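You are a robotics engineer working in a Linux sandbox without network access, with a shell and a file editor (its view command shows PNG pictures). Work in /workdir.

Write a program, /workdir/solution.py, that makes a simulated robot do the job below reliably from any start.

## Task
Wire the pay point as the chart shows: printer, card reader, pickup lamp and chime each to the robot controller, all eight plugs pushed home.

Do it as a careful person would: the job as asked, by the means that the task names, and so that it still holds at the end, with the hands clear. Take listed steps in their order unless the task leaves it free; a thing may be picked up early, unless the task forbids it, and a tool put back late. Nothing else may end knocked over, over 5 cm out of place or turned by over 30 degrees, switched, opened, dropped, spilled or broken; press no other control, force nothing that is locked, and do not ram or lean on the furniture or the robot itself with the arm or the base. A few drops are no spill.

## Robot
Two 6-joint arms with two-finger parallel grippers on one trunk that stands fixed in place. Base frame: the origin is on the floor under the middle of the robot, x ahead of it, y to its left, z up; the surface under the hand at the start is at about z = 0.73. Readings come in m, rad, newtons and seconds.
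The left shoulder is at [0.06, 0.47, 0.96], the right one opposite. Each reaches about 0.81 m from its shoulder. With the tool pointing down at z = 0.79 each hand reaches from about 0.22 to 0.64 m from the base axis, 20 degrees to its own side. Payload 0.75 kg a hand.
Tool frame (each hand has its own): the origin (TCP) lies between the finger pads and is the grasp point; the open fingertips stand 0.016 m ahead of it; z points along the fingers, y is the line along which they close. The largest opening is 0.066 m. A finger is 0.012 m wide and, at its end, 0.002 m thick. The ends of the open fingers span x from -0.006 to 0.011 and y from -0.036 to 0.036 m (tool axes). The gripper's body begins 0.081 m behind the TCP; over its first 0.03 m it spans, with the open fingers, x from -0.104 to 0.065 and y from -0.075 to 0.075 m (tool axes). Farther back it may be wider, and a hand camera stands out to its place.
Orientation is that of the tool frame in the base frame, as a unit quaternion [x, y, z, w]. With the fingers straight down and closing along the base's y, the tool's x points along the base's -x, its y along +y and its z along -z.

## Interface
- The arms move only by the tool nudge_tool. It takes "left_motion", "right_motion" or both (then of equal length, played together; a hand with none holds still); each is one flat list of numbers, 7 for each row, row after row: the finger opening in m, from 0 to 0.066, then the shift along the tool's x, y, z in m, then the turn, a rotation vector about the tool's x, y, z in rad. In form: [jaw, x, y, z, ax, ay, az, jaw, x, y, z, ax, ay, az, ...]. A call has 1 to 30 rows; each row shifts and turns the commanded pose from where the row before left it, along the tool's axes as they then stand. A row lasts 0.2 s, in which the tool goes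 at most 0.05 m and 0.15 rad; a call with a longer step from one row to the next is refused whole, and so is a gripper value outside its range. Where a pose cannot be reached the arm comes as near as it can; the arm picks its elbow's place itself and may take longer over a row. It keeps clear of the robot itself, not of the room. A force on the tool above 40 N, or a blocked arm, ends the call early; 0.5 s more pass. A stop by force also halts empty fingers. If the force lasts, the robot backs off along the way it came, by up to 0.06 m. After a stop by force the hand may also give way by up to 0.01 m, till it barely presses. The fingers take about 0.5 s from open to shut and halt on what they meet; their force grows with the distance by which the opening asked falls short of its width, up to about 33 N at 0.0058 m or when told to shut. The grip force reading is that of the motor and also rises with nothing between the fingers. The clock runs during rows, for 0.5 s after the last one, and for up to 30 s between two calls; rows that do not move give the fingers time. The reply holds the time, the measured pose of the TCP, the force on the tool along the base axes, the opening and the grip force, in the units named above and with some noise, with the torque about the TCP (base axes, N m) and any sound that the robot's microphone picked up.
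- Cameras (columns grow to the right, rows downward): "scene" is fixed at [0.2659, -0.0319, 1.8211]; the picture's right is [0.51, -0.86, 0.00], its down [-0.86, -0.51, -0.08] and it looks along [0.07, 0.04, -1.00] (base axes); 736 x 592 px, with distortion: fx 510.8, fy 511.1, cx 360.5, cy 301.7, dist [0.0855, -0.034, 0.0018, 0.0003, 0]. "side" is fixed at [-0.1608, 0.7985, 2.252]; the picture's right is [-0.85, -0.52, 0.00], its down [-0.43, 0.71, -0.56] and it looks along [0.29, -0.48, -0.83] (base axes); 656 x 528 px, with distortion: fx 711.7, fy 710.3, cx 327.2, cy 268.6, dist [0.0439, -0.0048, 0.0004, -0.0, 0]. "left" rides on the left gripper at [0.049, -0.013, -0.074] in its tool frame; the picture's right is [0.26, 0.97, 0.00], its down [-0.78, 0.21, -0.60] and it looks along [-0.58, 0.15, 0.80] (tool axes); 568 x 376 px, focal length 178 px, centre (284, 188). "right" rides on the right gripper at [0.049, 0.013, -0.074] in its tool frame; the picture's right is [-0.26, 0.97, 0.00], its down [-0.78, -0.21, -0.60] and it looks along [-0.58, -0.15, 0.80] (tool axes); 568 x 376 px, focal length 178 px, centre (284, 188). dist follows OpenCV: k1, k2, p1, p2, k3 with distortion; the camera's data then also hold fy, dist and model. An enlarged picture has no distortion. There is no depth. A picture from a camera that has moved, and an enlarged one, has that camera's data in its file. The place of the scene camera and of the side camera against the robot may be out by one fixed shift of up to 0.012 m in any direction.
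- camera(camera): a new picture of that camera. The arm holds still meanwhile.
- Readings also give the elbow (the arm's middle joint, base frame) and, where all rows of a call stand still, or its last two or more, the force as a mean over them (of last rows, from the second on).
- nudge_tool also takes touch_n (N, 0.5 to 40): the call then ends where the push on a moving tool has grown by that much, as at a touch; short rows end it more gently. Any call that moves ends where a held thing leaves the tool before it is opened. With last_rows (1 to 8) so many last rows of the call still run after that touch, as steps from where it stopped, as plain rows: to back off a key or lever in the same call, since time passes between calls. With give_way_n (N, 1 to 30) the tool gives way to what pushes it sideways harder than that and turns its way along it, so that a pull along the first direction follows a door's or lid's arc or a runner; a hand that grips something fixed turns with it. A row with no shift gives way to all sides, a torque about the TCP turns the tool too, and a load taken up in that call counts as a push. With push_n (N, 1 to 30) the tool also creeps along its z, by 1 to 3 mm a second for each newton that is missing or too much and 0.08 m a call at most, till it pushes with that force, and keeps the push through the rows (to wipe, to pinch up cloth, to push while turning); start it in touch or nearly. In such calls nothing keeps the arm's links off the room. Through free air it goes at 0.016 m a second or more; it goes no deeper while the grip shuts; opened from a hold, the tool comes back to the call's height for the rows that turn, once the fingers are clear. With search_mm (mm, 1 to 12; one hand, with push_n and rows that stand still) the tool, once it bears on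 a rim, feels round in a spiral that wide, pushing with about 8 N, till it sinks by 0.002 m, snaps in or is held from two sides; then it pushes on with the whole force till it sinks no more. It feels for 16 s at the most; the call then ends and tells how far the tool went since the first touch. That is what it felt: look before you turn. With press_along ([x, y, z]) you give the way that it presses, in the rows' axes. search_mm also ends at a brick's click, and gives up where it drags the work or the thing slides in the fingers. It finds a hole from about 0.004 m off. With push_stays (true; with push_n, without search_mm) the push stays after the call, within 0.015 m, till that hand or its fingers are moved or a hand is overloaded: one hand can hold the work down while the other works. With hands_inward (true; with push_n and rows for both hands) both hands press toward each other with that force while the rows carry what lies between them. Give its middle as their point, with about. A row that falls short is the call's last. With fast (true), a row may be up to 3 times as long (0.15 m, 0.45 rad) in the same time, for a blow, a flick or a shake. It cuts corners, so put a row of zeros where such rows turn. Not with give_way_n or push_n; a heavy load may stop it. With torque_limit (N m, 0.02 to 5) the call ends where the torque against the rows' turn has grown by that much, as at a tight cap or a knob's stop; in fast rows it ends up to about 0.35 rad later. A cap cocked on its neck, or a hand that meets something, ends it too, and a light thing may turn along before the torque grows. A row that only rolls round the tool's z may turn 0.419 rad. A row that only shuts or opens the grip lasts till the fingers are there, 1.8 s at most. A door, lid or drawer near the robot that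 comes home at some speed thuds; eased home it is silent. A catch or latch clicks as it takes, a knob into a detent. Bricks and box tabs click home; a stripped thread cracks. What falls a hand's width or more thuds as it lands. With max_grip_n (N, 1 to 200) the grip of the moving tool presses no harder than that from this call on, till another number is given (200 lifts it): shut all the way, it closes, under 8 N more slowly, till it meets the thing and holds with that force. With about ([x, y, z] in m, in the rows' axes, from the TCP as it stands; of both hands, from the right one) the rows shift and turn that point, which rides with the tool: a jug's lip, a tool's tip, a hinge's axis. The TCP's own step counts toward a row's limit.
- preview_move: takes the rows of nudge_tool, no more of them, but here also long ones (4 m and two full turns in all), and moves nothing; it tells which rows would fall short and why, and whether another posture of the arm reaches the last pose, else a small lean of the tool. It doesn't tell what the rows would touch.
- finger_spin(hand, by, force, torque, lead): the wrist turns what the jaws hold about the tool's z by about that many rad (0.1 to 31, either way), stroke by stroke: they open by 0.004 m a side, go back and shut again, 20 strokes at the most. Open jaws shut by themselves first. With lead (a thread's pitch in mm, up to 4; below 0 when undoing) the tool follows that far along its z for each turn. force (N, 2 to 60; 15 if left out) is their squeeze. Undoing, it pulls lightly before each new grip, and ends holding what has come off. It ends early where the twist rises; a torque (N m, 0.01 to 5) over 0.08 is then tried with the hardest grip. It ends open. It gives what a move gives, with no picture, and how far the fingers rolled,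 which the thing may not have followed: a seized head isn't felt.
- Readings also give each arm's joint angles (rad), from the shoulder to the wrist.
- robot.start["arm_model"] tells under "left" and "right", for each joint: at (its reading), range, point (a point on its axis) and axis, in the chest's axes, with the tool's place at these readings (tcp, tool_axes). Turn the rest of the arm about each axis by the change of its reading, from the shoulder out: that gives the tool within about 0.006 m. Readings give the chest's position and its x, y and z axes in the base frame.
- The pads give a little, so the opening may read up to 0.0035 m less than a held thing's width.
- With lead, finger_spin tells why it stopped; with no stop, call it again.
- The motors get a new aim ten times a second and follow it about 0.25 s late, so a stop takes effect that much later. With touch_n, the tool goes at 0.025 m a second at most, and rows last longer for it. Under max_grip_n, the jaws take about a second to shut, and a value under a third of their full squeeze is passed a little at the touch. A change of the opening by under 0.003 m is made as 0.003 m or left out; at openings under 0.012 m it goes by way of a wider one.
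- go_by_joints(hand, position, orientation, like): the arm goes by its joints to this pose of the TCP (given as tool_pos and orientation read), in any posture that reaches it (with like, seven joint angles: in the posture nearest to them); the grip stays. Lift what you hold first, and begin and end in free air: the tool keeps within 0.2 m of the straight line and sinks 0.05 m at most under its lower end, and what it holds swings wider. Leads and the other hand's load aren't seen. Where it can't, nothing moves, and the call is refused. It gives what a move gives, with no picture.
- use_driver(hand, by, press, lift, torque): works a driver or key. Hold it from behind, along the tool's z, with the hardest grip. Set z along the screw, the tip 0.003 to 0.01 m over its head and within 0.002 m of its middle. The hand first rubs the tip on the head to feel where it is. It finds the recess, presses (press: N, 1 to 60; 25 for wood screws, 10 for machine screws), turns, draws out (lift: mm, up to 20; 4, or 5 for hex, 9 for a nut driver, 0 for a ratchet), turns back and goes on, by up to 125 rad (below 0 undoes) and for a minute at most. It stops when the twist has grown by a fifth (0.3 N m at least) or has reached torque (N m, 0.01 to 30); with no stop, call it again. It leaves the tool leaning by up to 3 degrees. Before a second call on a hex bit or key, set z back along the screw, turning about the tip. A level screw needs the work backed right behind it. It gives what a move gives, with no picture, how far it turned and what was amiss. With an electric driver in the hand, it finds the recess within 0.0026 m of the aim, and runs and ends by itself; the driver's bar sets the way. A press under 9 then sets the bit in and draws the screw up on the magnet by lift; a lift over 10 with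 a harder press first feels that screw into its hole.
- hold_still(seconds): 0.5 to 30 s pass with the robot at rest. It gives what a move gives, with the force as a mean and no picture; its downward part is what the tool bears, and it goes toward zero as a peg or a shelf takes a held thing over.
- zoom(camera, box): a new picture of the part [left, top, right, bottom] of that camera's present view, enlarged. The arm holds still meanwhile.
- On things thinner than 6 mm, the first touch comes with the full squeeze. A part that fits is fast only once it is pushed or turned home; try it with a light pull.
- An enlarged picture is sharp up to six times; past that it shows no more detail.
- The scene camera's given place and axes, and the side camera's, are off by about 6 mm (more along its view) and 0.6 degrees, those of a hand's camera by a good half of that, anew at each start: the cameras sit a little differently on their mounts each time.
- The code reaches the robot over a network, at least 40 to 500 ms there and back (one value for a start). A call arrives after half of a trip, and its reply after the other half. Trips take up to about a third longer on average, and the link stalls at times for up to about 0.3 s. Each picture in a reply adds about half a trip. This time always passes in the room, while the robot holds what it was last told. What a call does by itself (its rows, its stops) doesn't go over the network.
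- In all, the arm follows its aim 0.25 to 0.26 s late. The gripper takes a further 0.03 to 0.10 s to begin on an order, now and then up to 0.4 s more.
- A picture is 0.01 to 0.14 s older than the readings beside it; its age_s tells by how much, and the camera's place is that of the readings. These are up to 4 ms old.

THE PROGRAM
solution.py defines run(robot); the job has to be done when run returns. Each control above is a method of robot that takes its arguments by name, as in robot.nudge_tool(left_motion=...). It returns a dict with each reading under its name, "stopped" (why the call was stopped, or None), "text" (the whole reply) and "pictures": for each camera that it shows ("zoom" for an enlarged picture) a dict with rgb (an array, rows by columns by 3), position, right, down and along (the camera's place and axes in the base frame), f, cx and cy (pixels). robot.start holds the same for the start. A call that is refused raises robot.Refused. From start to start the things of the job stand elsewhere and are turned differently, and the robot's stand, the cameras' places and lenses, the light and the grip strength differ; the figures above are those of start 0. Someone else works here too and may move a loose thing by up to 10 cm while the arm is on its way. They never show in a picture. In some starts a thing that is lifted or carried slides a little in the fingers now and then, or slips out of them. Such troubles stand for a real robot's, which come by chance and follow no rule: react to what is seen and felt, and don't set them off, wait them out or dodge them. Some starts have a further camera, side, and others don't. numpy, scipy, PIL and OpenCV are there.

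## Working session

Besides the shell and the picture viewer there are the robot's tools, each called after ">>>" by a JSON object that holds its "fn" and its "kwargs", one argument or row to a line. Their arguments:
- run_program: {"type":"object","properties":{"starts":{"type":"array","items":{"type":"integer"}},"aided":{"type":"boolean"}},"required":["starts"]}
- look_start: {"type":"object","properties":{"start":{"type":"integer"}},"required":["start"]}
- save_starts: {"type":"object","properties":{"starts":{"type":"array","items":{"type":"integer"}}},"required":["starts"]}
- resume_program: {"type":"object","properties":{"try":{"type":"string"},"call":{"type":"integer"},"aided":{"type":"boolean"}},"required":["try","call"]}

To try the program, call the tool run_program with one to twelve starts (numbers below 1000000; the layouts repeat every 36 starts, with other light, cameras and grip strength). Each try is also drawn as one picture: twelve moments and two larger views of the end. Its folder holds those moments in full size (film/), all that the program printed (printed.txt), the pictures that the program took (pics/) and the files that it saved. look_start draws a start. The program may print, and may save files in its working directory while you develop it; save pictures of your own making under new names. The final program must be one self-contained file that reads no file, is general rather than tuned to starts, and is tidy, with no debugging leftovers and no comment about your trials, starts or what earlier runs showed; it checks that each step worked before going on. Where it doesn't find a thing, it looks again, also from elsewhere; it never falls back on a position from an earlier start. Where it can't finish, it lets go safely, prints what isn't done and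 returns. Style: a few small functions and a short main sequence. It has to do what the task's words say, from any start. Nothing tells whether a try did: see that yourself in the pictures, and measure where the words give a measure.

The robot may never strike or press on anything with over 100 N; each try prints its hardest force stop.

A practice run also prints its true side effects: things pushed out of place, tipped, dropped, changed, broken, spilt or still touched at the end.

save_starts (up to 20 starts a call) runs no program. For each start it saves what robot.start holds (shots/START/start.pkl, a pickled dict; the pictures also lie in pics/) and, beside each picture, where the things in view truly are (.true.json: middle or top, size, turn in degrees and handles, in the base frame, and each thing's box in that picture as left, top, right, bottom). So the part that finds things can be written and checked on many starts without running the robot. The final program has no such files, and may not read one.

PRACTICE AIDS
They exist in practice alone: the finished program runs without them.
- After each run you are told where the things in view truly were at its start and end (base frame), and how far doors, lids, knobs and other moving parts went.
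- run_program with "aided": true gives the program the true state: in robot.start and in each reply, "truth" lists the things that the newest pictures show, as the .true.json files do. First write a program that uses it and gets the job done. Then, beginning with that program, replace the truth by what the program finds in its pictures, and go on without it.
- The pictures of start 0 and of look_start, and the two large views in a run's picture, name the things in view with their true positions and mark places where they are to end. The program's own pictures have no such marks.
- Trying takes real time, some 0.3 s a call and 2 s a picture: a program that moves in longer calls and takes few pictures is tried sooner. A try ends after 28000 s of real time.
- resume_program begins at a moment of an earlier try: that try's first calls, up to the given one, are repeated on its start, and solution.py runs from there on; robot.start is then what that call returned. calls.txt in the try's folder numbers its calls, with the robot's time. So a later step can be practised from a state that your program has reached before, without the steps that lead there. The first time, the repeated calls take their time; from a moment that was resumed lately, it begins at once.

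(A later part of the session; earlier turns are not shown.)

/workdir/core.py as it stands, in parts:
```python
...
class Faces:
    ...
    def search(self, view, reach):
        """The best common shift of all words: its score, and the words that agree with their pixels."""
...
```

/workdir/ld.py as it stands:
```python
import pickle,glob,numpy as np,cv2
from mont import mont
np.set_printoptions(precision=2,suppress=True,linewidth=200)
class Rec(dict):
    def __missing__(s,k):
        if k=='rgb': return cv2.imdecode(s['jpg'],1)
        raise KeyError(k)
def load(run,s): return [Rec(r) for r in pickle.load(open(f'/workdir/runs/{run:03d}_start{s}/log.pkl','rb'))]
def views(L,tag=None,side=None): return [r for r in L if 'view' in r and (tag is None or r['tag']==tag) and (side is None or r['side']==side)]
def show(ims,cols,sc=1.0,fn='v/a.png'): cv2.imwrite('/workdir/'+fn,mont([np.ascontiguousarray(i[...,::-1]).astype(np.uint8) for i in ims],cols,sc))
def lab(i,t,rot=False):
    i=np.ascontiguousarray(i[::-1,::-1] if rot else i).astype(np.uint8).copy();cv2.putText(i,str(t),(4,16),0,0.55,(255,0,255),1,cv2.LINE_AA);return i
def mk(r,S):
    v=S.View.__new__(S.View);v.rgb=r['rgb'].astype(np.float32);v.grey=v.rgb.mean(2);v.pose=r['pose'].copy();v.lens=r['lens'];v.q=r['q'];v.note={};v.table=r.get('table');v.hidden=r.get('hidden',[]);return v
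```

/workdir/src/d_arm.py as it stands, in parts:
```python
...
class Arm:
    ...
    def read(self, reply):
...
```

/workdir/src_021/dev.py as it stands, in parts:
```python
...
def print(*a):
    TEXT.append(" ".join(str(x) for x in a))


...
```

View /workdir/v/b.png

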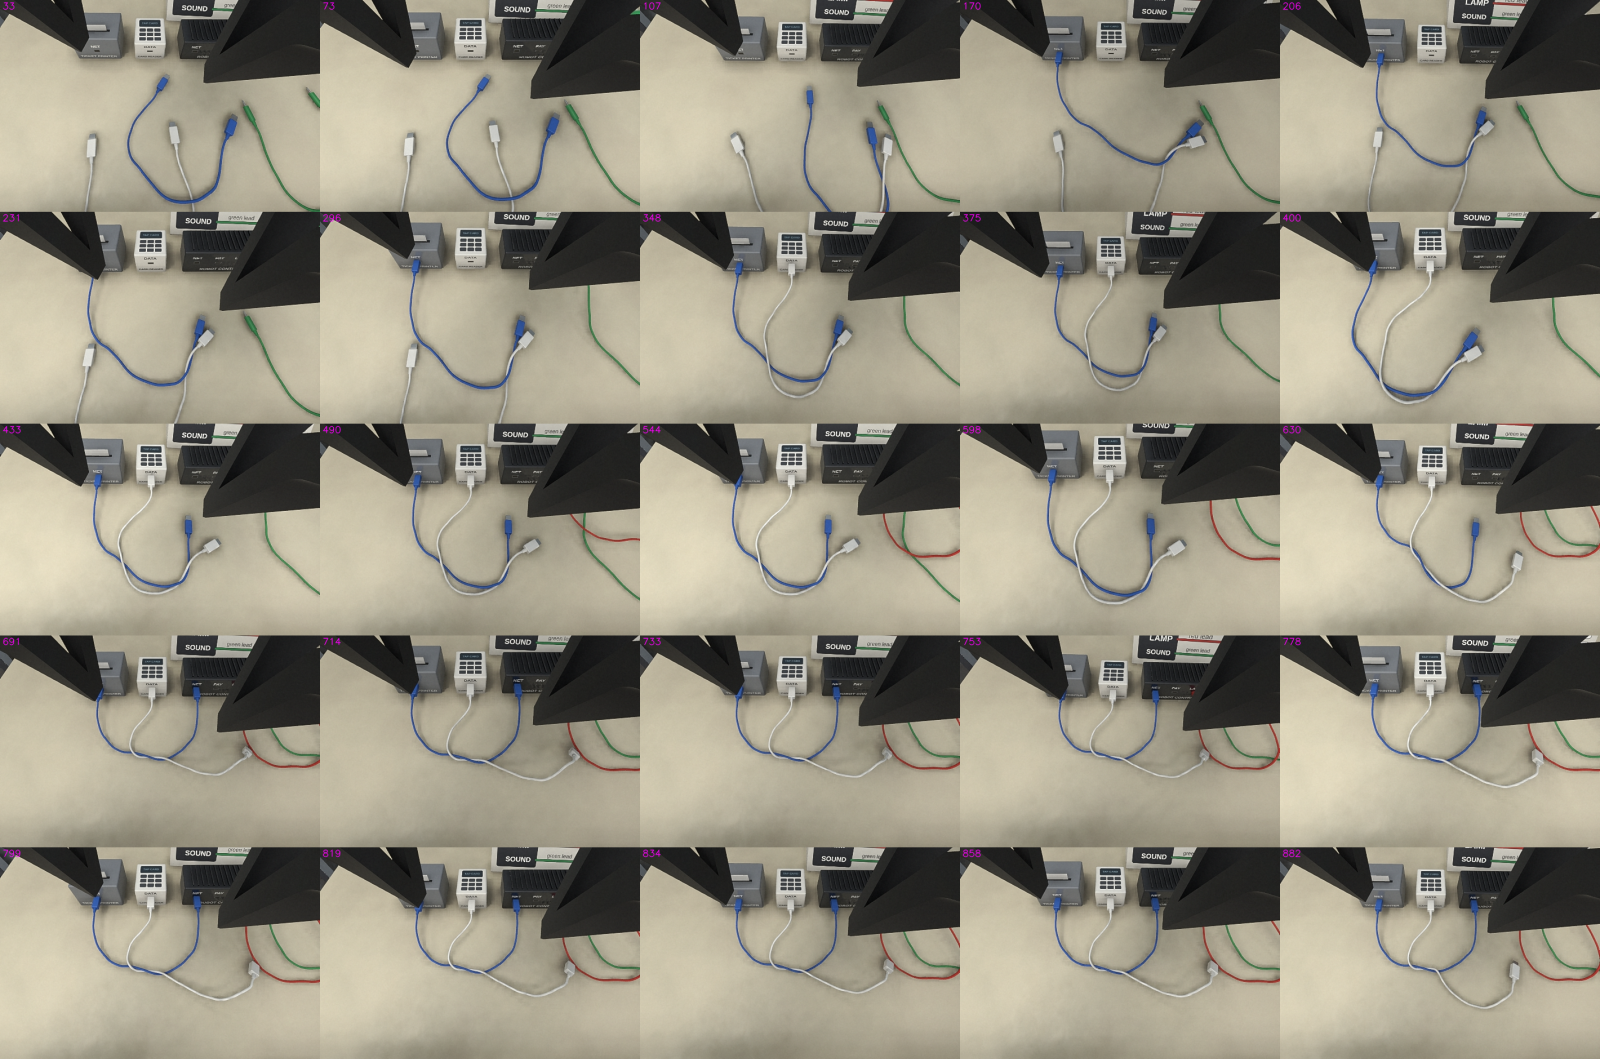

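View /workdir/v/a.png

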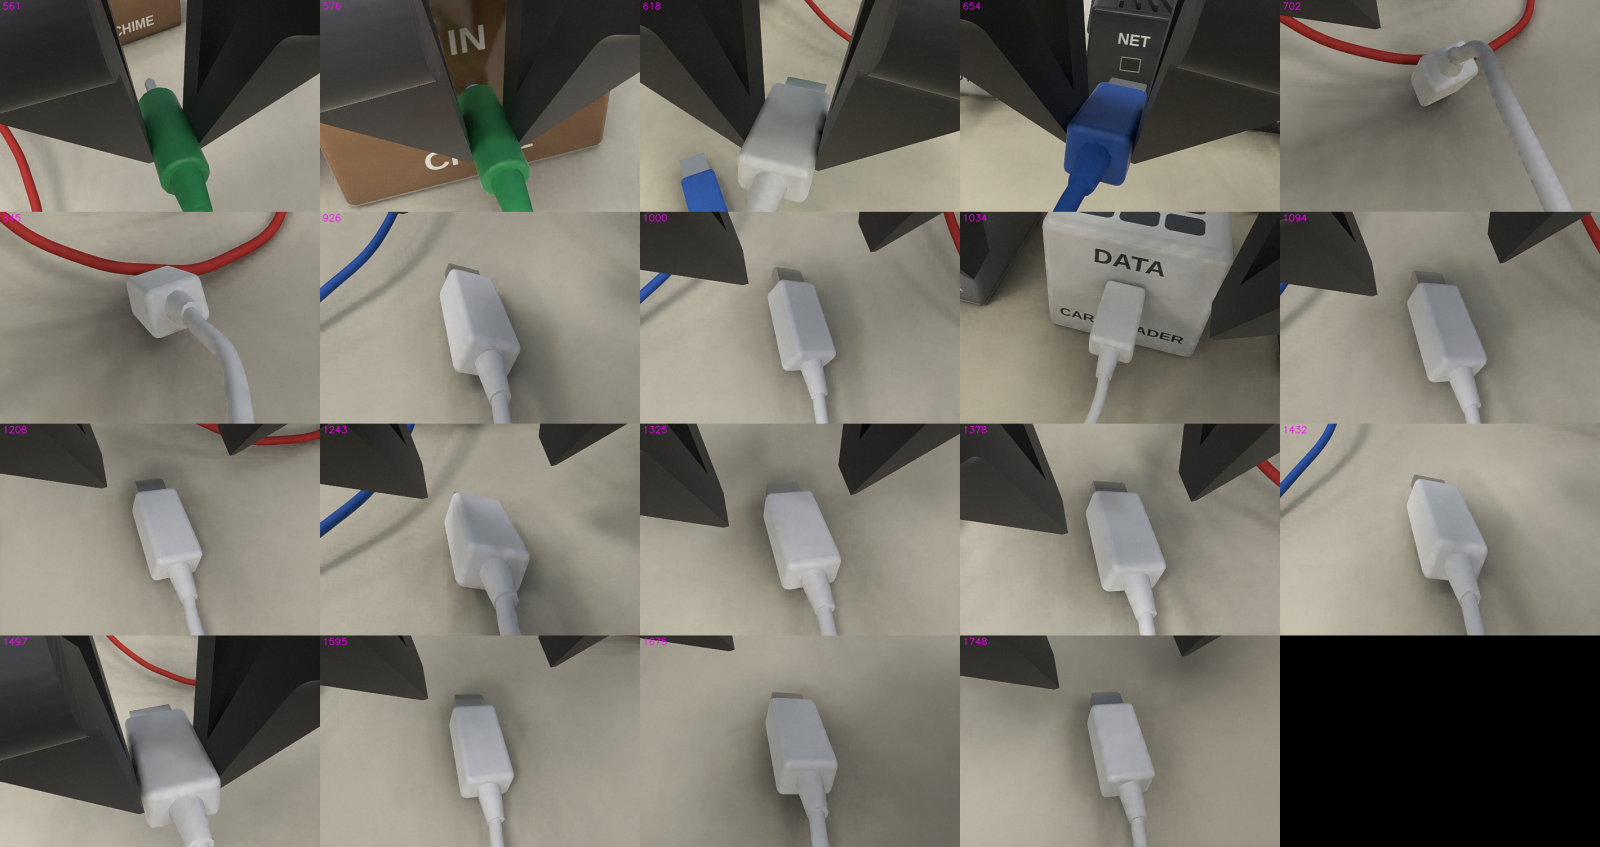

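```bash
cd /workdir && cat t12.py; python - <<'E'
import glob,re,collections
D=collections.defaultdict(list)
for f in sorted(glob.glob('runs/0[12]*/log.txt')):
    if not 17<=int(f[5:8])<=21: continue
    s=int(f.split('start')[1].split('/')[0]);t=open(f).read()
    D[s%36].append((s,re.search(r'PILE(.*)',t).group(1).strip(),t.count('====='),t.count('Starting')))
for k in sorted(D): print(k,D[k])
E
```

```text
# offline planner check on logged first surveys: t12.py run start[:survey],...
from ld import *
import core as S,sys,time,geo
from core import *
F=Faces()
def P(p): return "None" if p is None else "(%d %d %d)" % (p[0, 3] * 1000, p[1, 3] * 1000, np.degrees(heading(p)))
S.plug_in=lambda a,l,p,t,s: print('      plug_in',a.side,P(p),s,int(np.degrees(t)))
S.relay=lambda a,l,p,t,s: print('      relay',a.side,P(p),P(s),int(np.degrees(t)))
S.tug=lambda a,p,s: print('      tug',a.side,P(p),s)
Wiring.use=lambda w,a:a;Wiring.check=lambda *a:None
def setup(run,item):
    s,k=(list(map(int,item.split(':')))+[0])[:2]
    class R_: start=geo.start(0)
    R=views(load(run,s),'survey')[4*k:4*k+4];V=[mk(r,S) for r in R];arms=[]
    for k in (0,2):
        r=R[k];a=Arm(R_,r['side'],F);a.belief,a.cov,a.mount=r['belief'].copy(),r['cov'].copy(),r['mount'];arms.append(a)
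    w=Wiring(arms);w.scene=Scene(V);return w
def story(f,layout,pile):
    out=[]
    while True:
        M=[(f.move(layout,pile,i,j,g),i,j,g) for i,h in enumerate(HOMES) for j,g in enumerate(h) if layout[i][j]!=g]
        if not M: return ' '.join(out)
        c,i,j,g=min(M);seen=[];rest=f.rest;f.rest=lambda l,p:seen.append((l,p)) or 0
        now=f.move(layout,pile,i,j,g);f.rest=rest;layout,pile=seen[0]
        out.append(LEADS[i].colour[0]+'LR'[j]+('(%.1f)'%now if now>0.05 else ''))
if __name__=='__main__':
  for item in sys.argv[2].split(','):
    w=setup(int(sys.argv[1]),item);t=time.time();w.share_out();f=w.forecast
    O=sorted([(c,n,s,a) for l in LEADS for s in l.sockets for c,n,a in w.options(l,s)],key=lambda o:o[0])
    print(item,'%.1fs'%(time.time()-t),*sorted(a.colour[0]+'>'+b.colour[0] for a,b in f.pile),'|',story(f,f.layout,f.pile),'|',*['%s %s %.2f;'%(o[1],o[2].replace('controller ','').split()[-1]+'p'*('printer' in o[2]),o[0]) for o in O[:4]],end='')
    t=time.time()
    try:O[0][3]()
    except Trouble as e: print(e)
    if time.time()-t>3: print('        %.1fs'%(time.time()-t))
0 [(144, 'r>g rest 4.30', 12, 0)]
1 [(181, 'g>b rest 4.96', 15, 1)]
2 [(146, 'rest 4.04', 16, 4), (182, 'rest 4.04', 31, 11)]
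3 [(147, 'rest 3.58', 13, 0), (183, 'rest 3.61', 15, 0)]
4 [(148, 'rest 5.05', 12, 0)]
6 [(150, 'b>g w>b rest 5.32', 14, 0)]
7 [(187, 'g>b rest 6.09', 16, 0)]
8 [(152, 'r>g rest 3.84', 11, 0)]
9 [(153, 'g>b rest 6.20', 14, 0)]
10 [(154, 'g>b r>g rest 5.73', 16, 0)]
11 [(155, 'b>w r>g rest 4.39', 11, 0)]
12 [(156, 'rest 3.94', 20, 3), (192, 'rest 3.96', 14, 0)]
13 [(157, 'b>g rest 6.51', 12, 0)]
14 [(158, 'b>g rest 6.84', 14, 0)]
15 [(159, 'g>b rest 6.17', 17, 2), (195, 'b>w g>b w>b rest 6.17', 15, 1)]
16 [(196, 'b>w r>g w>b rest 5.31', 14, 0)]
17 [(161, 'g>r w>b rest 3.92', 9, 0)]
18 [(162, 'g>b rest 6.37', 14, 1)]
19 [(163, 'b>g rest 6.30', 13, 0)]
21 [(201, 'g>b r>g rest 4.76', 16, 0)]
22 [(202, 'g>b w>b rest 2.09', 10, 0)]
23 [(203, 'g>b rest 4.58', 14, 0)]
24 [(168, 'b>g r>g rest 4.72', 11, 0)]
25 [(169, 'b>w g>r r>g w>b rest 3.26', 15, 2), (205, 'b>w g>r r>g w>b rest 3.26', 10, 0)]
26 [(170, 'r>g w>b rest 3.20', 10, 0)]
27 [(207, 'g>b r>g rest 2.60', 10, 0)]
28 [(208, 'g>r rest 2.28', 13, 0)]
29 [(173, 'b>g rest 5.84', 18, 0), (209, 'b>g rest 5.83', 14, 0)]
30 [(210, 'b>g rest 5.85', 17, 1)]
31 [(175, 'r>g rest 3.68', 11, 0)]
33 [(177, 'g>b rest 6.54', 15, 2), (213, 'g>b rest 6.54', 13, 1)]
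34 [(178, 'g>b rest 6.62', 13, 0)]
35 [(179, 'r>g rest 3.36', 12, 0)]
```

```bash
cd /workdir && md5sum solution.py && wc -l solution.py src/*.py && cat build.sh && cat src/e_scene.py
```

```text
3e7331290f63889424f840fee9e8936d  solution.py
  1356 solution.py
   112 src/a_geometry.py
   126 src/b_lettering.py
   123 src/c_plugs.py
   265 src/d_arm.py
    61 src/dev.py
    40 src/dev2.py
   116 src/e_scene.py
    17 src/exp2.py
    95 src/exp3.py
    39 src/exp4.py
   120 src/exp5.py
    43 src/exp6.py
    46 src/exp7.py
    34 src/exp8.py
    18 src/exp9.py
   111 src/f_forecast.py
   239 src/f_handling.py
   264 src/g_plan.py
    28 src/old_dev2.py
   119 src/old_handling.py
  3372 total
#!/bin/bash
# build.sh [dev|expN.py]: core.py is the final program; with an argument, solution.py gets the logging too
cd /workdir/src; cat a_geometry.py b_lettering.py c_plugs.py d_arm.py e_scene.py f_handling.py f_forecast.py g_plan.py > ../core.py
if [ -z "$1" ]; then cp ../core.py ../solution.py; elif [ "$1" = dev ]; then cat ../core.py dev.py dev2.py > ../solution.py; else cat ../core.py dev.py dev2.py $1 > ../solution.py; fi


# ---------------------------------------------------------------- the table

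# Opposite corners of printer, reader, controller, lamp, the lamp's dome and chime.
BOXES = MM * np.array([[(0, 266, 0), (90, 382, 92)], [(0, 152, 0), (76, 230, 72)], [(0, -110, 0), (72, 110, 80)],
                       [(0, -228, 0), (72, -154, 73)], [(11, -216, 73), (61, -166, 129)], [(0, -365, 0), (72, -269, 78)]])
CHART = MM * np.array([(90, -400, 0), (300, 400, 300)])


def grid(*axes):
    return np.stack(np.meshgrid(*axes, indexing="ij"), -1).reshape(-1, len(axes))


def boost(image):
    """Scales a map of one colour so that the cable, which may be faint in it, shows in full."""
    thin = cv2.morphologyEx(image, cv2.MORPH_TOPHAT, np.ones((7, 7)))
    crest = thin[(thin > 0.2) & (thin >= np.minimum(cv2.dilate(thin, np.ones((1, 5))), cv2.dilate(thin, np.ones((5, 1)))))]
    return np.minimum(image / max(np.median(crest), 0.35), 1) if len(crest) > 80 else image


def tints(view):
    """For each lead, how much each pixel has its colour; not a number where the table is hidden."""
    smooth = cv2.GaussianBlur(view.rgb, (0, 0), 0.7)
    hidden = cv2.dilate(shade(view, view.hidden + [grid(*box.T) for box in [*BOXES, CHART]]), np.ones((3, 3)))
    maps = {lead: lead.likeness(smooth, view.table) * (1 - hidden) for lead in LEADS}
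    # Metal tips and the fringe of the blue lead look white, too.
    maps[WHITE] *= 1 - cv2.dilate(maps[BLUE], np.ones((7, 7)))
    _, labels, stats, _ = cv2.connectedComponentsWithStats(np.uint8(maps[WHITE] > 0.45))
    maps[WHITE] *= (np.hypot(*stats[:, 2:4].T) > 26)[labels]
    return {lead: np.where(hidden, np.float32("nan"), image if lead is WHITE else boost(image)) for lead, image in maps.items()}


def find_plugs(view, lead, tint):
    """What looks like this lead's plugs, lying on the table in a picture, each with a score."""
    corner = np.array([0.12, 0.62, lead.height / 2])
    plan = view.flatten(np.nan_to_num(tint), corner, -Y * MM, -X * MM, (1240, 460))
    blobs = cv2.morphologyEx(np.uint8(plan > 0.5), cv2.MORPH_OPEN, cv2.getStructuringElement(cv2.MORPH_ELLIPSE, (9, 9)))
    _, _, stats, middles = cv2.connectedComponentsWithStats(cv2.dilate(blobs, np.ones((7, 7))))
    half, side = lead.length / 2, lead.width / 2 + 0.008
    probes = np.array([(x, y, 1) for x in np.linspace(-half, half, 5) * 0.9 for y in (-0.003, 0.003)]
                      + [(-half - x, 0, 1.5) for x in (0.006, 0.01, 0.014, 0.018)]
                      + [(half + x, 0, -1) for x in (0.016, 0.02, 0.024)]
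                      + [(x, y, -0.7) for x in (-half, 0, half) for y in (-side, side)])
    for area, (column, row) in zip(stats[1:, cv2.CC_STAT_AREA], middles[1:]):
        if 0.9 < area * MM * MM / (lead.length * lead.width) < 5:
            poses = [frame(corner - [row * MM, column * MM, 0], Z * a) for a in np.radians(np.arange(0, 360, 4))]
            points = np.array([carry(pose, probes * [1, 1, 0]) for pose in poses])
            scores = sample(plan, (corner - points)[..., 1::-1] / MM) @ probes[:, 2] / 16
            best = np.convolve(np.tile(scores, 3), np.ones(5), "same")[90:180].argmax()
            if scores[best] > 0.45:
                pose, quality = fit_plug(view, lead, poses[best] @ frame(X * half), LYING[0])
                yield scores[best] + quality, pose


class Scene:
    """The table as the hand cameras see it from above."""

    def __init__(self, views):
        self.views = [(view, tints(view)) for view in views]
        self.bold = {lead: [cv2.dilate(np.nan_to_num(maps[lead]), np.ones((4, 4))) + 0 * maps[lead] for _, maps in self.views]
                     for lead in LEADS}
        self.plugs = {lead: self.lying(lead) for lead in LEADS}

    def shows(self, lead, points):
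        """From 0 to 1, how much all the pictures that see a point have the lead's colour there."""
        values = []
        for (view, _), image in zip(self.views, self.bold[lead]):
            pixels = view.project(points).clip(0, np.subtract(view.grey.shape[::-1], 1)).round().astype(int)
            values.append(np.where(view.sees(points), image[pixels[..., 1], pixels[..., 0]], np.nan))
        return np.nan_to_num(np.fmin.reduce(values))

    def lying(self, lead):
        """The lead's plugs that lie on the table, the clearest first."""
        found, plugs = [plug for view, maps in self.views for plug in find_plugs(view, lead, maps[lead])], []
        for score, pose in sorted(found, key=lambda plug: -plug[0]):
            body = carry(pose, grid(np.arange(-27, 0, 3), [0], [0]) * MM)
            apart = all(norm(body[4] - carry(other, X * -0.015)) > 0.012 for other in plugs)
            if score > 1.15 and apart and self.shows(lead, body).mean() > 0.5:
                plugs.append(pose)
        return plugs[:2]

    def covered(self, lead, pose, back=-26, front=-4, others=LEADS):
        """Whether another lead lies or hangs where the fingers come down beside a plug's pose."""
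        side = lead.width / MM / 2 + 12
        points = carry(pose, grid(np.arange(back, front, 3), np.arange(-side, side, 3), np.arange(2, 46, 3) - lead.height / MM / 2) * MM)
        return any((self.shows(other, points) > 0.5).sum() > 5 for other in others if other is not lead)

    def breaks(self, upper, lower):
        """In how many pixels one lead breaks the line of another."""
        turns, count = np.linspace(0, np.pi, 24, endpoint=False), 0
        steps = (np.c_[np.cos(turns), np.sin(turns)][:, None] * np.arange(7, 14, 2)[:, None]).reshape(-1, 2)
        for _, maps in self.views:
            line = np.nan_to_num(maps[lower])
            above = cv2.dilate(np.nan_to_num(maps[upper]), np.ones((13, 13) if upper is WHITE else (1, 1))) > 0.5
            gaps = np.argwhere(above & (maps[lower] < 0.3) & (cv2.dilate(line, np.ones((17, 17))) > 0.5))
            if len(gaps):
                sides = [sample(line, gaps[:, None, ::-1] + way * steps).reshape(len(gaps), 24, -1).mean(-1) for way in (-1, 1)]
                count += (np.minimum(*sides).max(1) - line[tuple(gaps.T)] > 0.45).sum()
        return count

    def pile(self):
        """The pairs of leads of which the first lies on the second."""
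        counts = {pair: self.breaks(*pair) for pair in permutations(LEADS, 2)}
        return frozenset(pair for pair, count in counts.items() if count > 2 + counts[pair[::-1]] / 3)

    def cable(self, lead):
        """Poses, like those of a plug, by which the fingers would grip a bare stretch of the lead's cable."""
        points = grid(np.arange(-280, -20, 3), np.arange(-620, 620, 3), [2.5]) * MM
        points = points[self.shows(lead, points) > 0.5]
        turns = [frame(turn=Z * a) for a in np.radians(np.arange(-90, 90, 10))]
        probes = np.r_[grid(np.arange(-16, 17, 4), [0], [0]), grid([-8, 0, 8], [-12, -9, 9, 12], [0])] * MM
        values = self.shows(lead, points[:, None, None] + np.array([carry(turn, probes) for turn in turns]))
        scores = values[..., :9].mean(-1) - values[..., 9:].max(-1)
        return [frame([x, y, lead.height / 2]) @ turns[np.convolve(np.tile(row, 3), np.ones(3), "same")[18:36].argmax()]
                @ frame(X * 0.014) for (x, y, _), row in zip(points, scores) if row.max() > 0.55]
```

```bash
cd /workdir && cat src/f_forecast.py src/g_plan.py
```

```text
# ---------------------------------------------------------------- looking ahead

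# The length of a cable, and the longest way that it spans with some slack to spare.
CABLE, SPAN = 0.36, 0.29
# A lead is pictured by its two ends, the left one first: each is a plug's (x, y, heading).
HOMES = [tuple((0, SOCKETS[socket][0] * MM, 0) for socket in lead.sockets) for lead in LEADS]
# Leads whose sockets alternate: they cross in the end anyway.
NEIGHBOURS = {BLUE, WHITE}, {GREEN, RED}


def end_of(plug):
    return plug[0, 3], plug[1, 3], heading(plug)


def is_home(end):
    return any(end in homes for homes in HOMES)


def lying(lead, end):
    return frame([*end[:2], lead.height / 2], Z * end[2])


@lru_cache(4096)
def behind(end, length=0.042):
    """A point on a plug's axis; unless told otherwise, where the cable leaves it."""
    return np.array([end[0] - length * np.cos(end[2]), end[1] - length * np.sin(end[2])])


@lru_cache(4096)
def course(a, b):
    """Points along the way that a lead is likely to take between two ends."""
    bow, t = 0.58 * np.sqrt(max(CABLE ** 2 - norm(behind(a) - behind(b)) ** 2, 0)), np.linspace(0, 1, 40)[:, None]
    knots = behind(a), behind((*behind(a), a[2] / 2), bow), behind((*behind(b), b[2] / 2), bow), behind(b)
    cable = sum(share * t ** i * (1 - t) ** (3 - i) * knot for i, (share, knot) in enumerate(zip((1, 3, 3, 1), knots)))
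    return np.r_[[behind(a, 0), behind(a, 0.02)], cable, [behind(b, 0.02), behind(b, 0)]]


@lru_cache(4096)
def follow(ends, side, goal):
    """A lead's ends once one is at goal and has dragged the other along, and how much that loops or strains it."""
    other = ends[1 - side]
    gap, fixed = behind(goal) - behind(other), is_home(other)
    excess = max(norm(gap) - SPAN, 0)
    if excess and not fixed:
        turn = np.interp(excess, [0, 0.03], [other[2], -0.85 * np.sign(gap[1])])
        other = *(behind(other) + gap * excess / norm(gap) - behind((0, 0, turn))), turn
    looped = np.interp(-gap[1] if side else gap[1], [-0.02, 0.06], [5, 0])
    return (other, goal) if side else (goal, other), looped + excess * (40 if fixed else 1.5)


@lru_cache(4096)
def meeting(ends, after, theirs):
    """As a lead moves: which of its ends pass another lead's, how many of those its bend sweeps, and whether they part."""
    bends = [np.float32([(1, pair[0][1]), *course(*pair), (1, pair[1][1])]) for pair in (ends, after)]
    within = [[cv2.pointPolygonTest(bend, behind(end, 0.015), False) > 0 for bend in bends] for end in theirs if not is_home(end)]
    before, after, theirs = ([behind(end)[1] for end in pair] for pair in (ends, after, theirs))
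    passing = [any((old - y) * (new - y) < 0 for y in theirs) for old, new in zip(before, after)]
    return passing, within.count([True, False]), min(after) > max(theirs) or max(after) < min(theirs)


class Forecast:
    """Reckons how much the leads will be in each other's way, whichever plug is moved next.

    A layout holds the ends of all leads; a pile holds pairs of leads, of which the first lies on the second.
    """

    def __init__(self, scene, plugs):
        self.scene, self.pile = scene, scene.pile()
        self.layout = tuple(tuple(end_of(plugs[socket]) if socket in plugs else end for socket, end in zip(lead.sockets, homes))
                            for lead, homes in zip(LEADS, HOMES))
        self.covers, self.rests = {}, {}

    def cover(self, lead, end, other, theirs):
        """How likely it is that another lead is in the way of gripping a plug."""
        if (lead, end, theirs) not in self.covers:
            gap = norm(course(*theirs) - behind(end, 0.015), axis=1).min()
            self.covers[lead, end, theirs] = (self.scene.covered(lead, lying(lead, end), others=[other]) if theirs in self.layout
                                              else np.interp(gap, [0.018, 0.04, 0.07], [1, 0.2, 0]))
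        return self.covers[lead, end, theirs]

    def move(self, layout, pile, index, side, goal):
        """The cost of bringing one end to goal, and of all the wiring after that."""
        lead, ends = LEADS[index], layout[index]
        after, cost = follow(ends, side, goal)
        for other, theirs in zip(LEADS, layout):
            if other is not lead:
                passing, swept, apart = meeting(ends, after, theirs)
                cost += 2 * self.cover(lead, ends[side], other, theirs) + 0.7 * swept
                # A plug that is carried over a lead which lies on its own cable hooks the two together.
                if (other, lead) in pile:
                    cost += (0.4 if {lead, other} in NEIGHBOURS else 4) * (passing[side] + 0.25 * passing[1 - side])
                if apart:
                    pile = pile - {(lead, other), (other, lead)}
                elif passing[side]:
                    pile = pile | {(lead, other)}
        return cost + self.rest((*layout[:index], after, *layout[index + 1:]), pile)

    def rest(self, layout, pile):
        """The cost of plugging in all loose ends in the best order."""
        if (layout, pile) not in self.rests:
            self.rests[layout, pile] = min((self.move(layout, pile, index, side, goal) for index, homes in enumerate(HOMES)
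                                            for side, goal in enumerate(homes) if layout[index][side] != goal), default=0)
        return self.rests[layout, pile]

    def regret(self, lead, socket, pose=None):
        """What it adds to the cost if the plug for this socket goes to pose, or else home, right now."""
        index, side = LEADS.index(lead), lead.sockets.index(socket)
        goal = HOMES[index][side] if pose is None else end_of(pose)
        return self.move(self.layout, self.pile, index, side, goal) - self.rest(self.layout, self.pile)


# ---------------------------------------------------------------- what to do next

# How far the fingers may lean forward, on a plug and on a cable.
TILTS, UPRIGHT = np.radians([0, 10, 16, 22, 26, 32, 38]), np.radians([6, 20])
MOST_STEPS = 60


def hand_points(jaw):
    """Points round the fingers and on the front of the gripper's body."""
    cuts = [finger(side, jaw, length)[3:] for side in (-1, 1) for length in (0, 7, 15, 25, 40, 60, 80, 97)]
    fingers = [grid(*np.linspace(cut.min(0), cut.max(0), 3).T[:2], cut[:1, 2]) for cut in cuts]
    return np.concatenate([*fingers, grid(np.linspace(-104, 65, 6), np.linspace(-75, 75, 5), [-81]) * MM])


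def tilts_for(lead):
    """The tilts for plugging in; the white plug's outline is clear only with its tip hidden behind it."""
    return TILTS[TILTS > np.radians(30 if lead is WHITE else 20)]


def tail(plug):
    return behind(end_of(plug))


class Wiring:
    """What is plugged in so far, and the choice of the next step."""

    def __init__(self, arms):
        self.arms, self.scene, self.loose, self.forecast = arms, None, {}, None
        self.plugged, self.deepest, self.tugged = {}, dict.fromkeys(SOCKETS, -0.001), []
        self.tries, self.setbacks, self.dice = Counter(), Counter(), np.random.default_rng(0)

    def seated(self, socket):
        """Whether the socket's plug is in and has not crept back; a little play is accepted after two further pushes."""
        least = self.deepest[socket] - 0.001 if self.tries["push", socket] < 2 else -0.0025
        return socket in self.plugged and self.plugged[socket][0, 3] > least

    def missing(self):
        return [socket for socket in SOCKETS if not self.seated(socket)]

    def use(self, arm):
        """Gets the other arm out of this one's way."""
        for other in self.arms:
            if other is not arm and (other.tool()[1, 3] - other.middle) * other.sign < 0.36:
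                other.go(lookout(other, 0.4))
        return arm

    def overlook(self, sides):
        """Pictures of the table from both hands, each time from slightly different places."""
        for arm in sorted(self.arms, key=lambda arm: abs(arm.tool()[1, 3] - arm.middle)):
            self.use(arm).jaw = OPEN
            for side in sides:
                arm.go(frame(self.dice.uniform(-0.025, 0.025, 3)) @ lookout(arm, side))
                view = arm.look([-0.12, arm.middle + 0.88 * side * arm.sign, 0], 1.8)
                arm.locate(view)
                yield view

    def miscounted(self):
        return [lead for lead in LEADS if len(self.scene.plugs[lead]) + len(self.plugged.keys() & lead.sockets) != 2]

    def survey(self):
        """Finds the plugs; where they do not add up, looks at the sockets and at the table again from elsewhere."""
        self.scene = self.forecast = None
        views = list(self.overlook([0.13, 0.4]))
        self.scene = Scene(views)
        self.check_all(self.miscounted())
        if self.miscounted():
            self.scene = Scene([*views, *self.overlook([0.25])])

    def check(self, lead, socket):
        arm = max(self.arms, key=lambda arm: (home(socket)[1, 3] - arm.middle) * arm.sign)
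        plug = inspect(self.use(arm), lead, socket)
        self.plugged.pop(socket, None)
        if plug is not None:
            self.plugged[socket], self.deepest[socket] = plug, max(plug[0, 3], self.deepest[socket])

    def check_all(self, leads=LEADS):
        pairs = [(lead, socket) for lead in leads for socket in lead.sockets if self.tries["plug", socket]]
        for lead, socket in sorted(pairs, key=lambda pair: SOCKETS[pair[1]]):
            self.check(lead, socket)

    def strain(self, arm, lead, plug, tilt):
        """How ill it suits an arm to hold a plug so; infinite if it cannot, or would hit something."""
        pose = astride(lead, plug, tilt)
        points = carry(pose, hand_points(lead.width + SPARE))
        plugs = [other[:3, 3] + [[-0.045, -0.008, -0.008], [0, 0.008, 0.008]]
                 for other in self.plugged.values() if norm((other - plug)[:3, 3]) > 0.02]
        if any(((points > low - 0.005) & (points < high + 0.005)).all(1).any() for low, high in [*BOXES, CHART, *plugs]):
            return np.inf
        q = arm.joints(pose)
        if q is None or q[1] > 1.16 or q[2] < 0.45 or abs(q[3]) > 2.2 or q[4] < 0.2:
            return np.inf
        beyond_ease = np.maximum([q[1] - 1.04, 0.9 - q[2], abs(q[3]) - 1.2, 0.35 - q[4]], 0)
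        return beyond_ease @ [6, 1, 0.5, 2] + (0.3 * tilt if tilt else 1)

    def easiest(self, lead, plugs, tilts=TILTS):
        """The least strain, with its arm and tilt, of taking a plug at the first pose and holding it at the last."""
        weights = [0.3] * (len(plugs) - 1) + [1]
        return min(((sum(weight * self.strain(arm, lead, plug, tilt) for weight, plug in zip(weights, plugs)), arm, tilt)
                    for arm in self.arms for tilt in tilts), key=lambda way: way[0])

    def share_out(self):
        """Tells the plugs on the table their sockets, so that no cable crosses itself."""
        self.loose = {}
        for lead in LEADS:
            free = [socket for socket in lead.sockets if socket not in self.plugged]
            plugs = sorted(self.scene.plugs[lead][:len(free)], key=lambda plug: -tail(plug)[1])
            if len(plugs) < len(free):
                free.sort(key=lambda socket: sum(abs(home(socket) - plug)[1, 3] for plug in plugs))
            self.loose.update(zip(free, plugs))
        self.forecast = Forecast(self.scene, self.loose)

    def detour(self, lead, plug, socket):
        """The strain that it adds if the hand which takes a plug where it lies also has to plug it in."""
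        direct, best = (self.easiest(lead, poses, tilts_for(lead))[0] for poses in ([plug, home(socket)], [home(socket)]))
        return direct - best if direct < np.inf else np.inf

    def parking(self, lead, socket):
        """The best spot to lay a plug down on the way to its socket, with its cost."""
        plug, ideal, best = self.loose[socket], np.array([-0.13, home(socket)[1, 3], lead.height / 2]), (np.inf, None)
        places = ideal + grid([-0.07, -0.035, 0, 0.035], np.arange(-0.12, 0.13, 0.03), [0])
        spots = [frame(place) for place in places if norm(place - plug[:3, 3]) > 0.05]
        costs = [self.forecast.regret(lead, socket, spot) + 3 * self.scene.covered(lead, spot, -50, 15) + 2 * norm(spot[:3, 3] - ideal)
                 for spot in spots]
        for cost, spot in sorted(zip(costs, spots), key=lambda way: way[0]):
            if cost < best[0]:
                cost += 0.5 * self.easiest(lead, [plug, spot])[0] + min(self.detour(lead, spot, socket) * 1.5, 1)
                best = min(best, (cost, spot), key=lambda way: way[0])
        return best

    def options(self, lead, socket):
        """The steps that would get a socket its plug: cost, name and action."""
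        plug, draw_out = self.loose.get(socket), partial(self.draw_out, lead, socket)
        if socket in self.plugged:
            yield -4, "push", partial(self.connect, push_again, lead, self.plugged[socket], socket)
        elif plug is None:
            yield 0.5 if self.plugged.keys() & lead.sockets else -2, "fetch", draw_out
        elif self.easiest(lead, [plug])[0] == np.inf:
            yield -3, "free", draw_out
        else:
            direct = self.detour(lead, plug, socket) < (np.inf if self.tries["move", socket] else 0.5)
            cost, spot = self.parking(lead, socket)
            move = cost + (0.5 if direct else -0.2)
            covered = self.scene.covered(lead, plug) or self.setbacks[socket] > 1
            plug_now = self.forecast.regret(lead, socket) if direct else np.inf
            yield plug_now + 0.6 * covered, "plug", partial(self.connect, plug_in, lead, plug, socket)
            yield move + 0.6 * covered, "move", partial(self.park, lead, plug, spot)
            yield min(plug_now, move, 3) + 1.8 * (not covered), "free", draw_out
            if any(0 < norm(carry(other, -X * 0.015) - carry(plug, -X * 0.015)) < 0.028 for other in self.loose.values()):
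                yield cost - 1, "part", partial(self.park, lead, plug, spot, snug=True)

    def connect(self, action, lead, plug, socket):
        _, arm, tilt = self.easiest(lead, [plug, home(socket)], tilts_for(lead))
        action(self.use(arm), lead, plug, tilt, socket)
        self.check(lead, socket)

    def park(self, lead, plug, spot, snug=False):
        _, arm, tilt = self.easiest(lead, [plug, spot])
        relay(self.use(arm), lead, plug, tilt, spot, snug)

    def holds(self, lead, plug, partners):
        """Where the lead's cable can be gripped: bare stretches first, near the plug or else far from its partner."""
        def rank(spot):
            ends = [-norm(spot[:2, 3] - tail(partner)) for partner in partners] if plug is None else [norm(spot[:2, 3] - tail(plug))]
            tried = sum(norm((spot - other)[:3, 3]) < 0.025 for other in self.tugged)
            return sum(ends) + 2 * max(spot[0, 3] + 0.06, 0) + 0.1 * tried

        spots = sorted(self.scene.cable(lead), key=rank)[:180:3]
        return sorted(spots, key=partial(self.scene.covered, lead))

    def draw_out(self, lead, socket):
        """Draws a plug that is hidden, covered or hard to get at into the open by its cable."""
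        plug, mate = self.loose.get(socket), lead.sockets[socket == lead.sockets[0]]
        partners = [plugs[mate] for plugs in (self.loose, self.plugged) if mate in plugs]
        for spot in self.holds(lead, plug, partners):
            if self.easiest(lead, [spot], UPRIGHT)[0] == np.inf:
                continue
            end = frame([spot[0, 3] + 0.09, *spot[1:3, 3]]) if plug is None else plug
            leash = max(CABLE - 0.05 - norm(spot[:2, 3] - tail(end)), norm(spot[:2, 3] - tail(home(mate))))
            ways = []
            for shift in grid([0, -0.04, -0.08, -0.12], [-0.06, 0, 0.06], [0])[np.arange(12) != 1]:
                way, after = [frame(shift * share) @ spot for share in (0.25, 0.5, 0.75, 1)], frame(shift) @ end
                strain, arm, tilt = self.easiest(lead, [spot, way[1], way[3]], UPRIGHT)
                taut = mate in self.plugged and norm(way[3][:2, 3] - tail(home(mate))) > leash
                if strain < np.inf and not taut and way[3][0, 3] > -0.28:
                    cost = (0.4 * sum(self.scene.covered(lead, pose) for pose in way) + self.scene.covered(lead, after, -35, 10)
                            + 0.6 * self.forecast.regret(lead, socket, after) + min(self.easiest(lead, [after])[0], 2)
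                            + 5 * abs(after[0, 3] + 0.11) + 4 * abs(shift[1]) + 0.2 * self.dice.random())
                    ways.append((cost, arm, tilt, shift))
            if ways:
                _, arm, tilt, shift = min(ways, key=lambda way: way[0])
                self.tugged.append(spot)
                return tug(self.use(arm), astride(lead, spot, tilt), shift)
        raise Trouble(f"there is no stretch of the {lead.colour} cable to take it by")

    def advance(self):
        """Looks over the table and takes the best next step."""
        self.survey()
        self.share_out()
        steps = [(cost + 0.7 * self.tries[name, socket], name, socket, action) for lead in LEADS for socket in lead.sockets
                 if socket in self.missing() for cost, name, action in self.options(lead, socket)]
        if steps:
            _, name, socket, action = min(steps, key=lambda option: option[0])
            self.tries[name, socket] += 1
            self.setbacks[socket] += 1
            action()
            self.setbacks[socket] = 0

    def finished(self):
        """Whether all plugs are home, on a second look at each."""
        if not self.missing():
            self.check_all()
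        return not self.missing()


def lookout(arm, side):
    """A pose high over the table, so far to the arm's side of the robot's middle."""
    return hand_pose([-0.2, arm.middle + side * arm.sign, 0.35], -0.25 * arm.sign, 0.03)


def calibrate(arm):
    """Learns how the camera sits on the hand and where the devices are."""
    for x, y in ((-0.22, 0.25), (-0.26, 0.15), (-0.2, 0.35)):
        arm.go(hand_pose([x, y * arm.sign, 0.16], 0, 0))
        if arm.find_fingers():
            break
    seen = 0
    for x, y, z in ((-0.17, 0.25, 0.17), (-0.14, 0.1, 0.12), (-0.17, 0.18, 0.14), (-0.2, 0.3, 0.15), (-0.2, 0.1, 0.15)):
        arm.go(hand_pose([x, y * arm.sign, z], 0, 0.65))
        seen += arm.locate(arm.look([0, y * arm.sign, 0.035], 2))
        if seen == 2:
            return
    raise Trouble(f"the {arm.side} camera does not find the devices")


def wire(wiring):
    """Takes step after step; after one that goes wrong, it lets go safely and looks afresh."""
    for _ in range(MOST_STEPS):
        try:
            wiring.advance()
            if wiring.finished():
                return
        except (Trouble, ValueError) as trouble:
            print(f"Starting over with this step: {trouble}.")
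            for arm in wiring.arms:
                if arm.tool()[2, 3] < 0.2:
                    give_up(arm)


def run(robot):
    faces = Faces()
    wiring = Wiring([Arm(robot, side, faces) for side in ("left", "right")])
    try:
        for arm in wiring.arms:
            calibrate(wiring.use(arm))
    except Trouble as trouble:
        print(f"Nothing is wired: {trouble}.")
        return
    wire(wiring)
    for arm in wiring.arms:
        with suppress(Trouble):
            arm.go(lookout(arm, 0.4))
    print(f"Not plugged in: {', '.join(wiring.missing())}." if wiring.missing() else "All eight plugs are home.")
```

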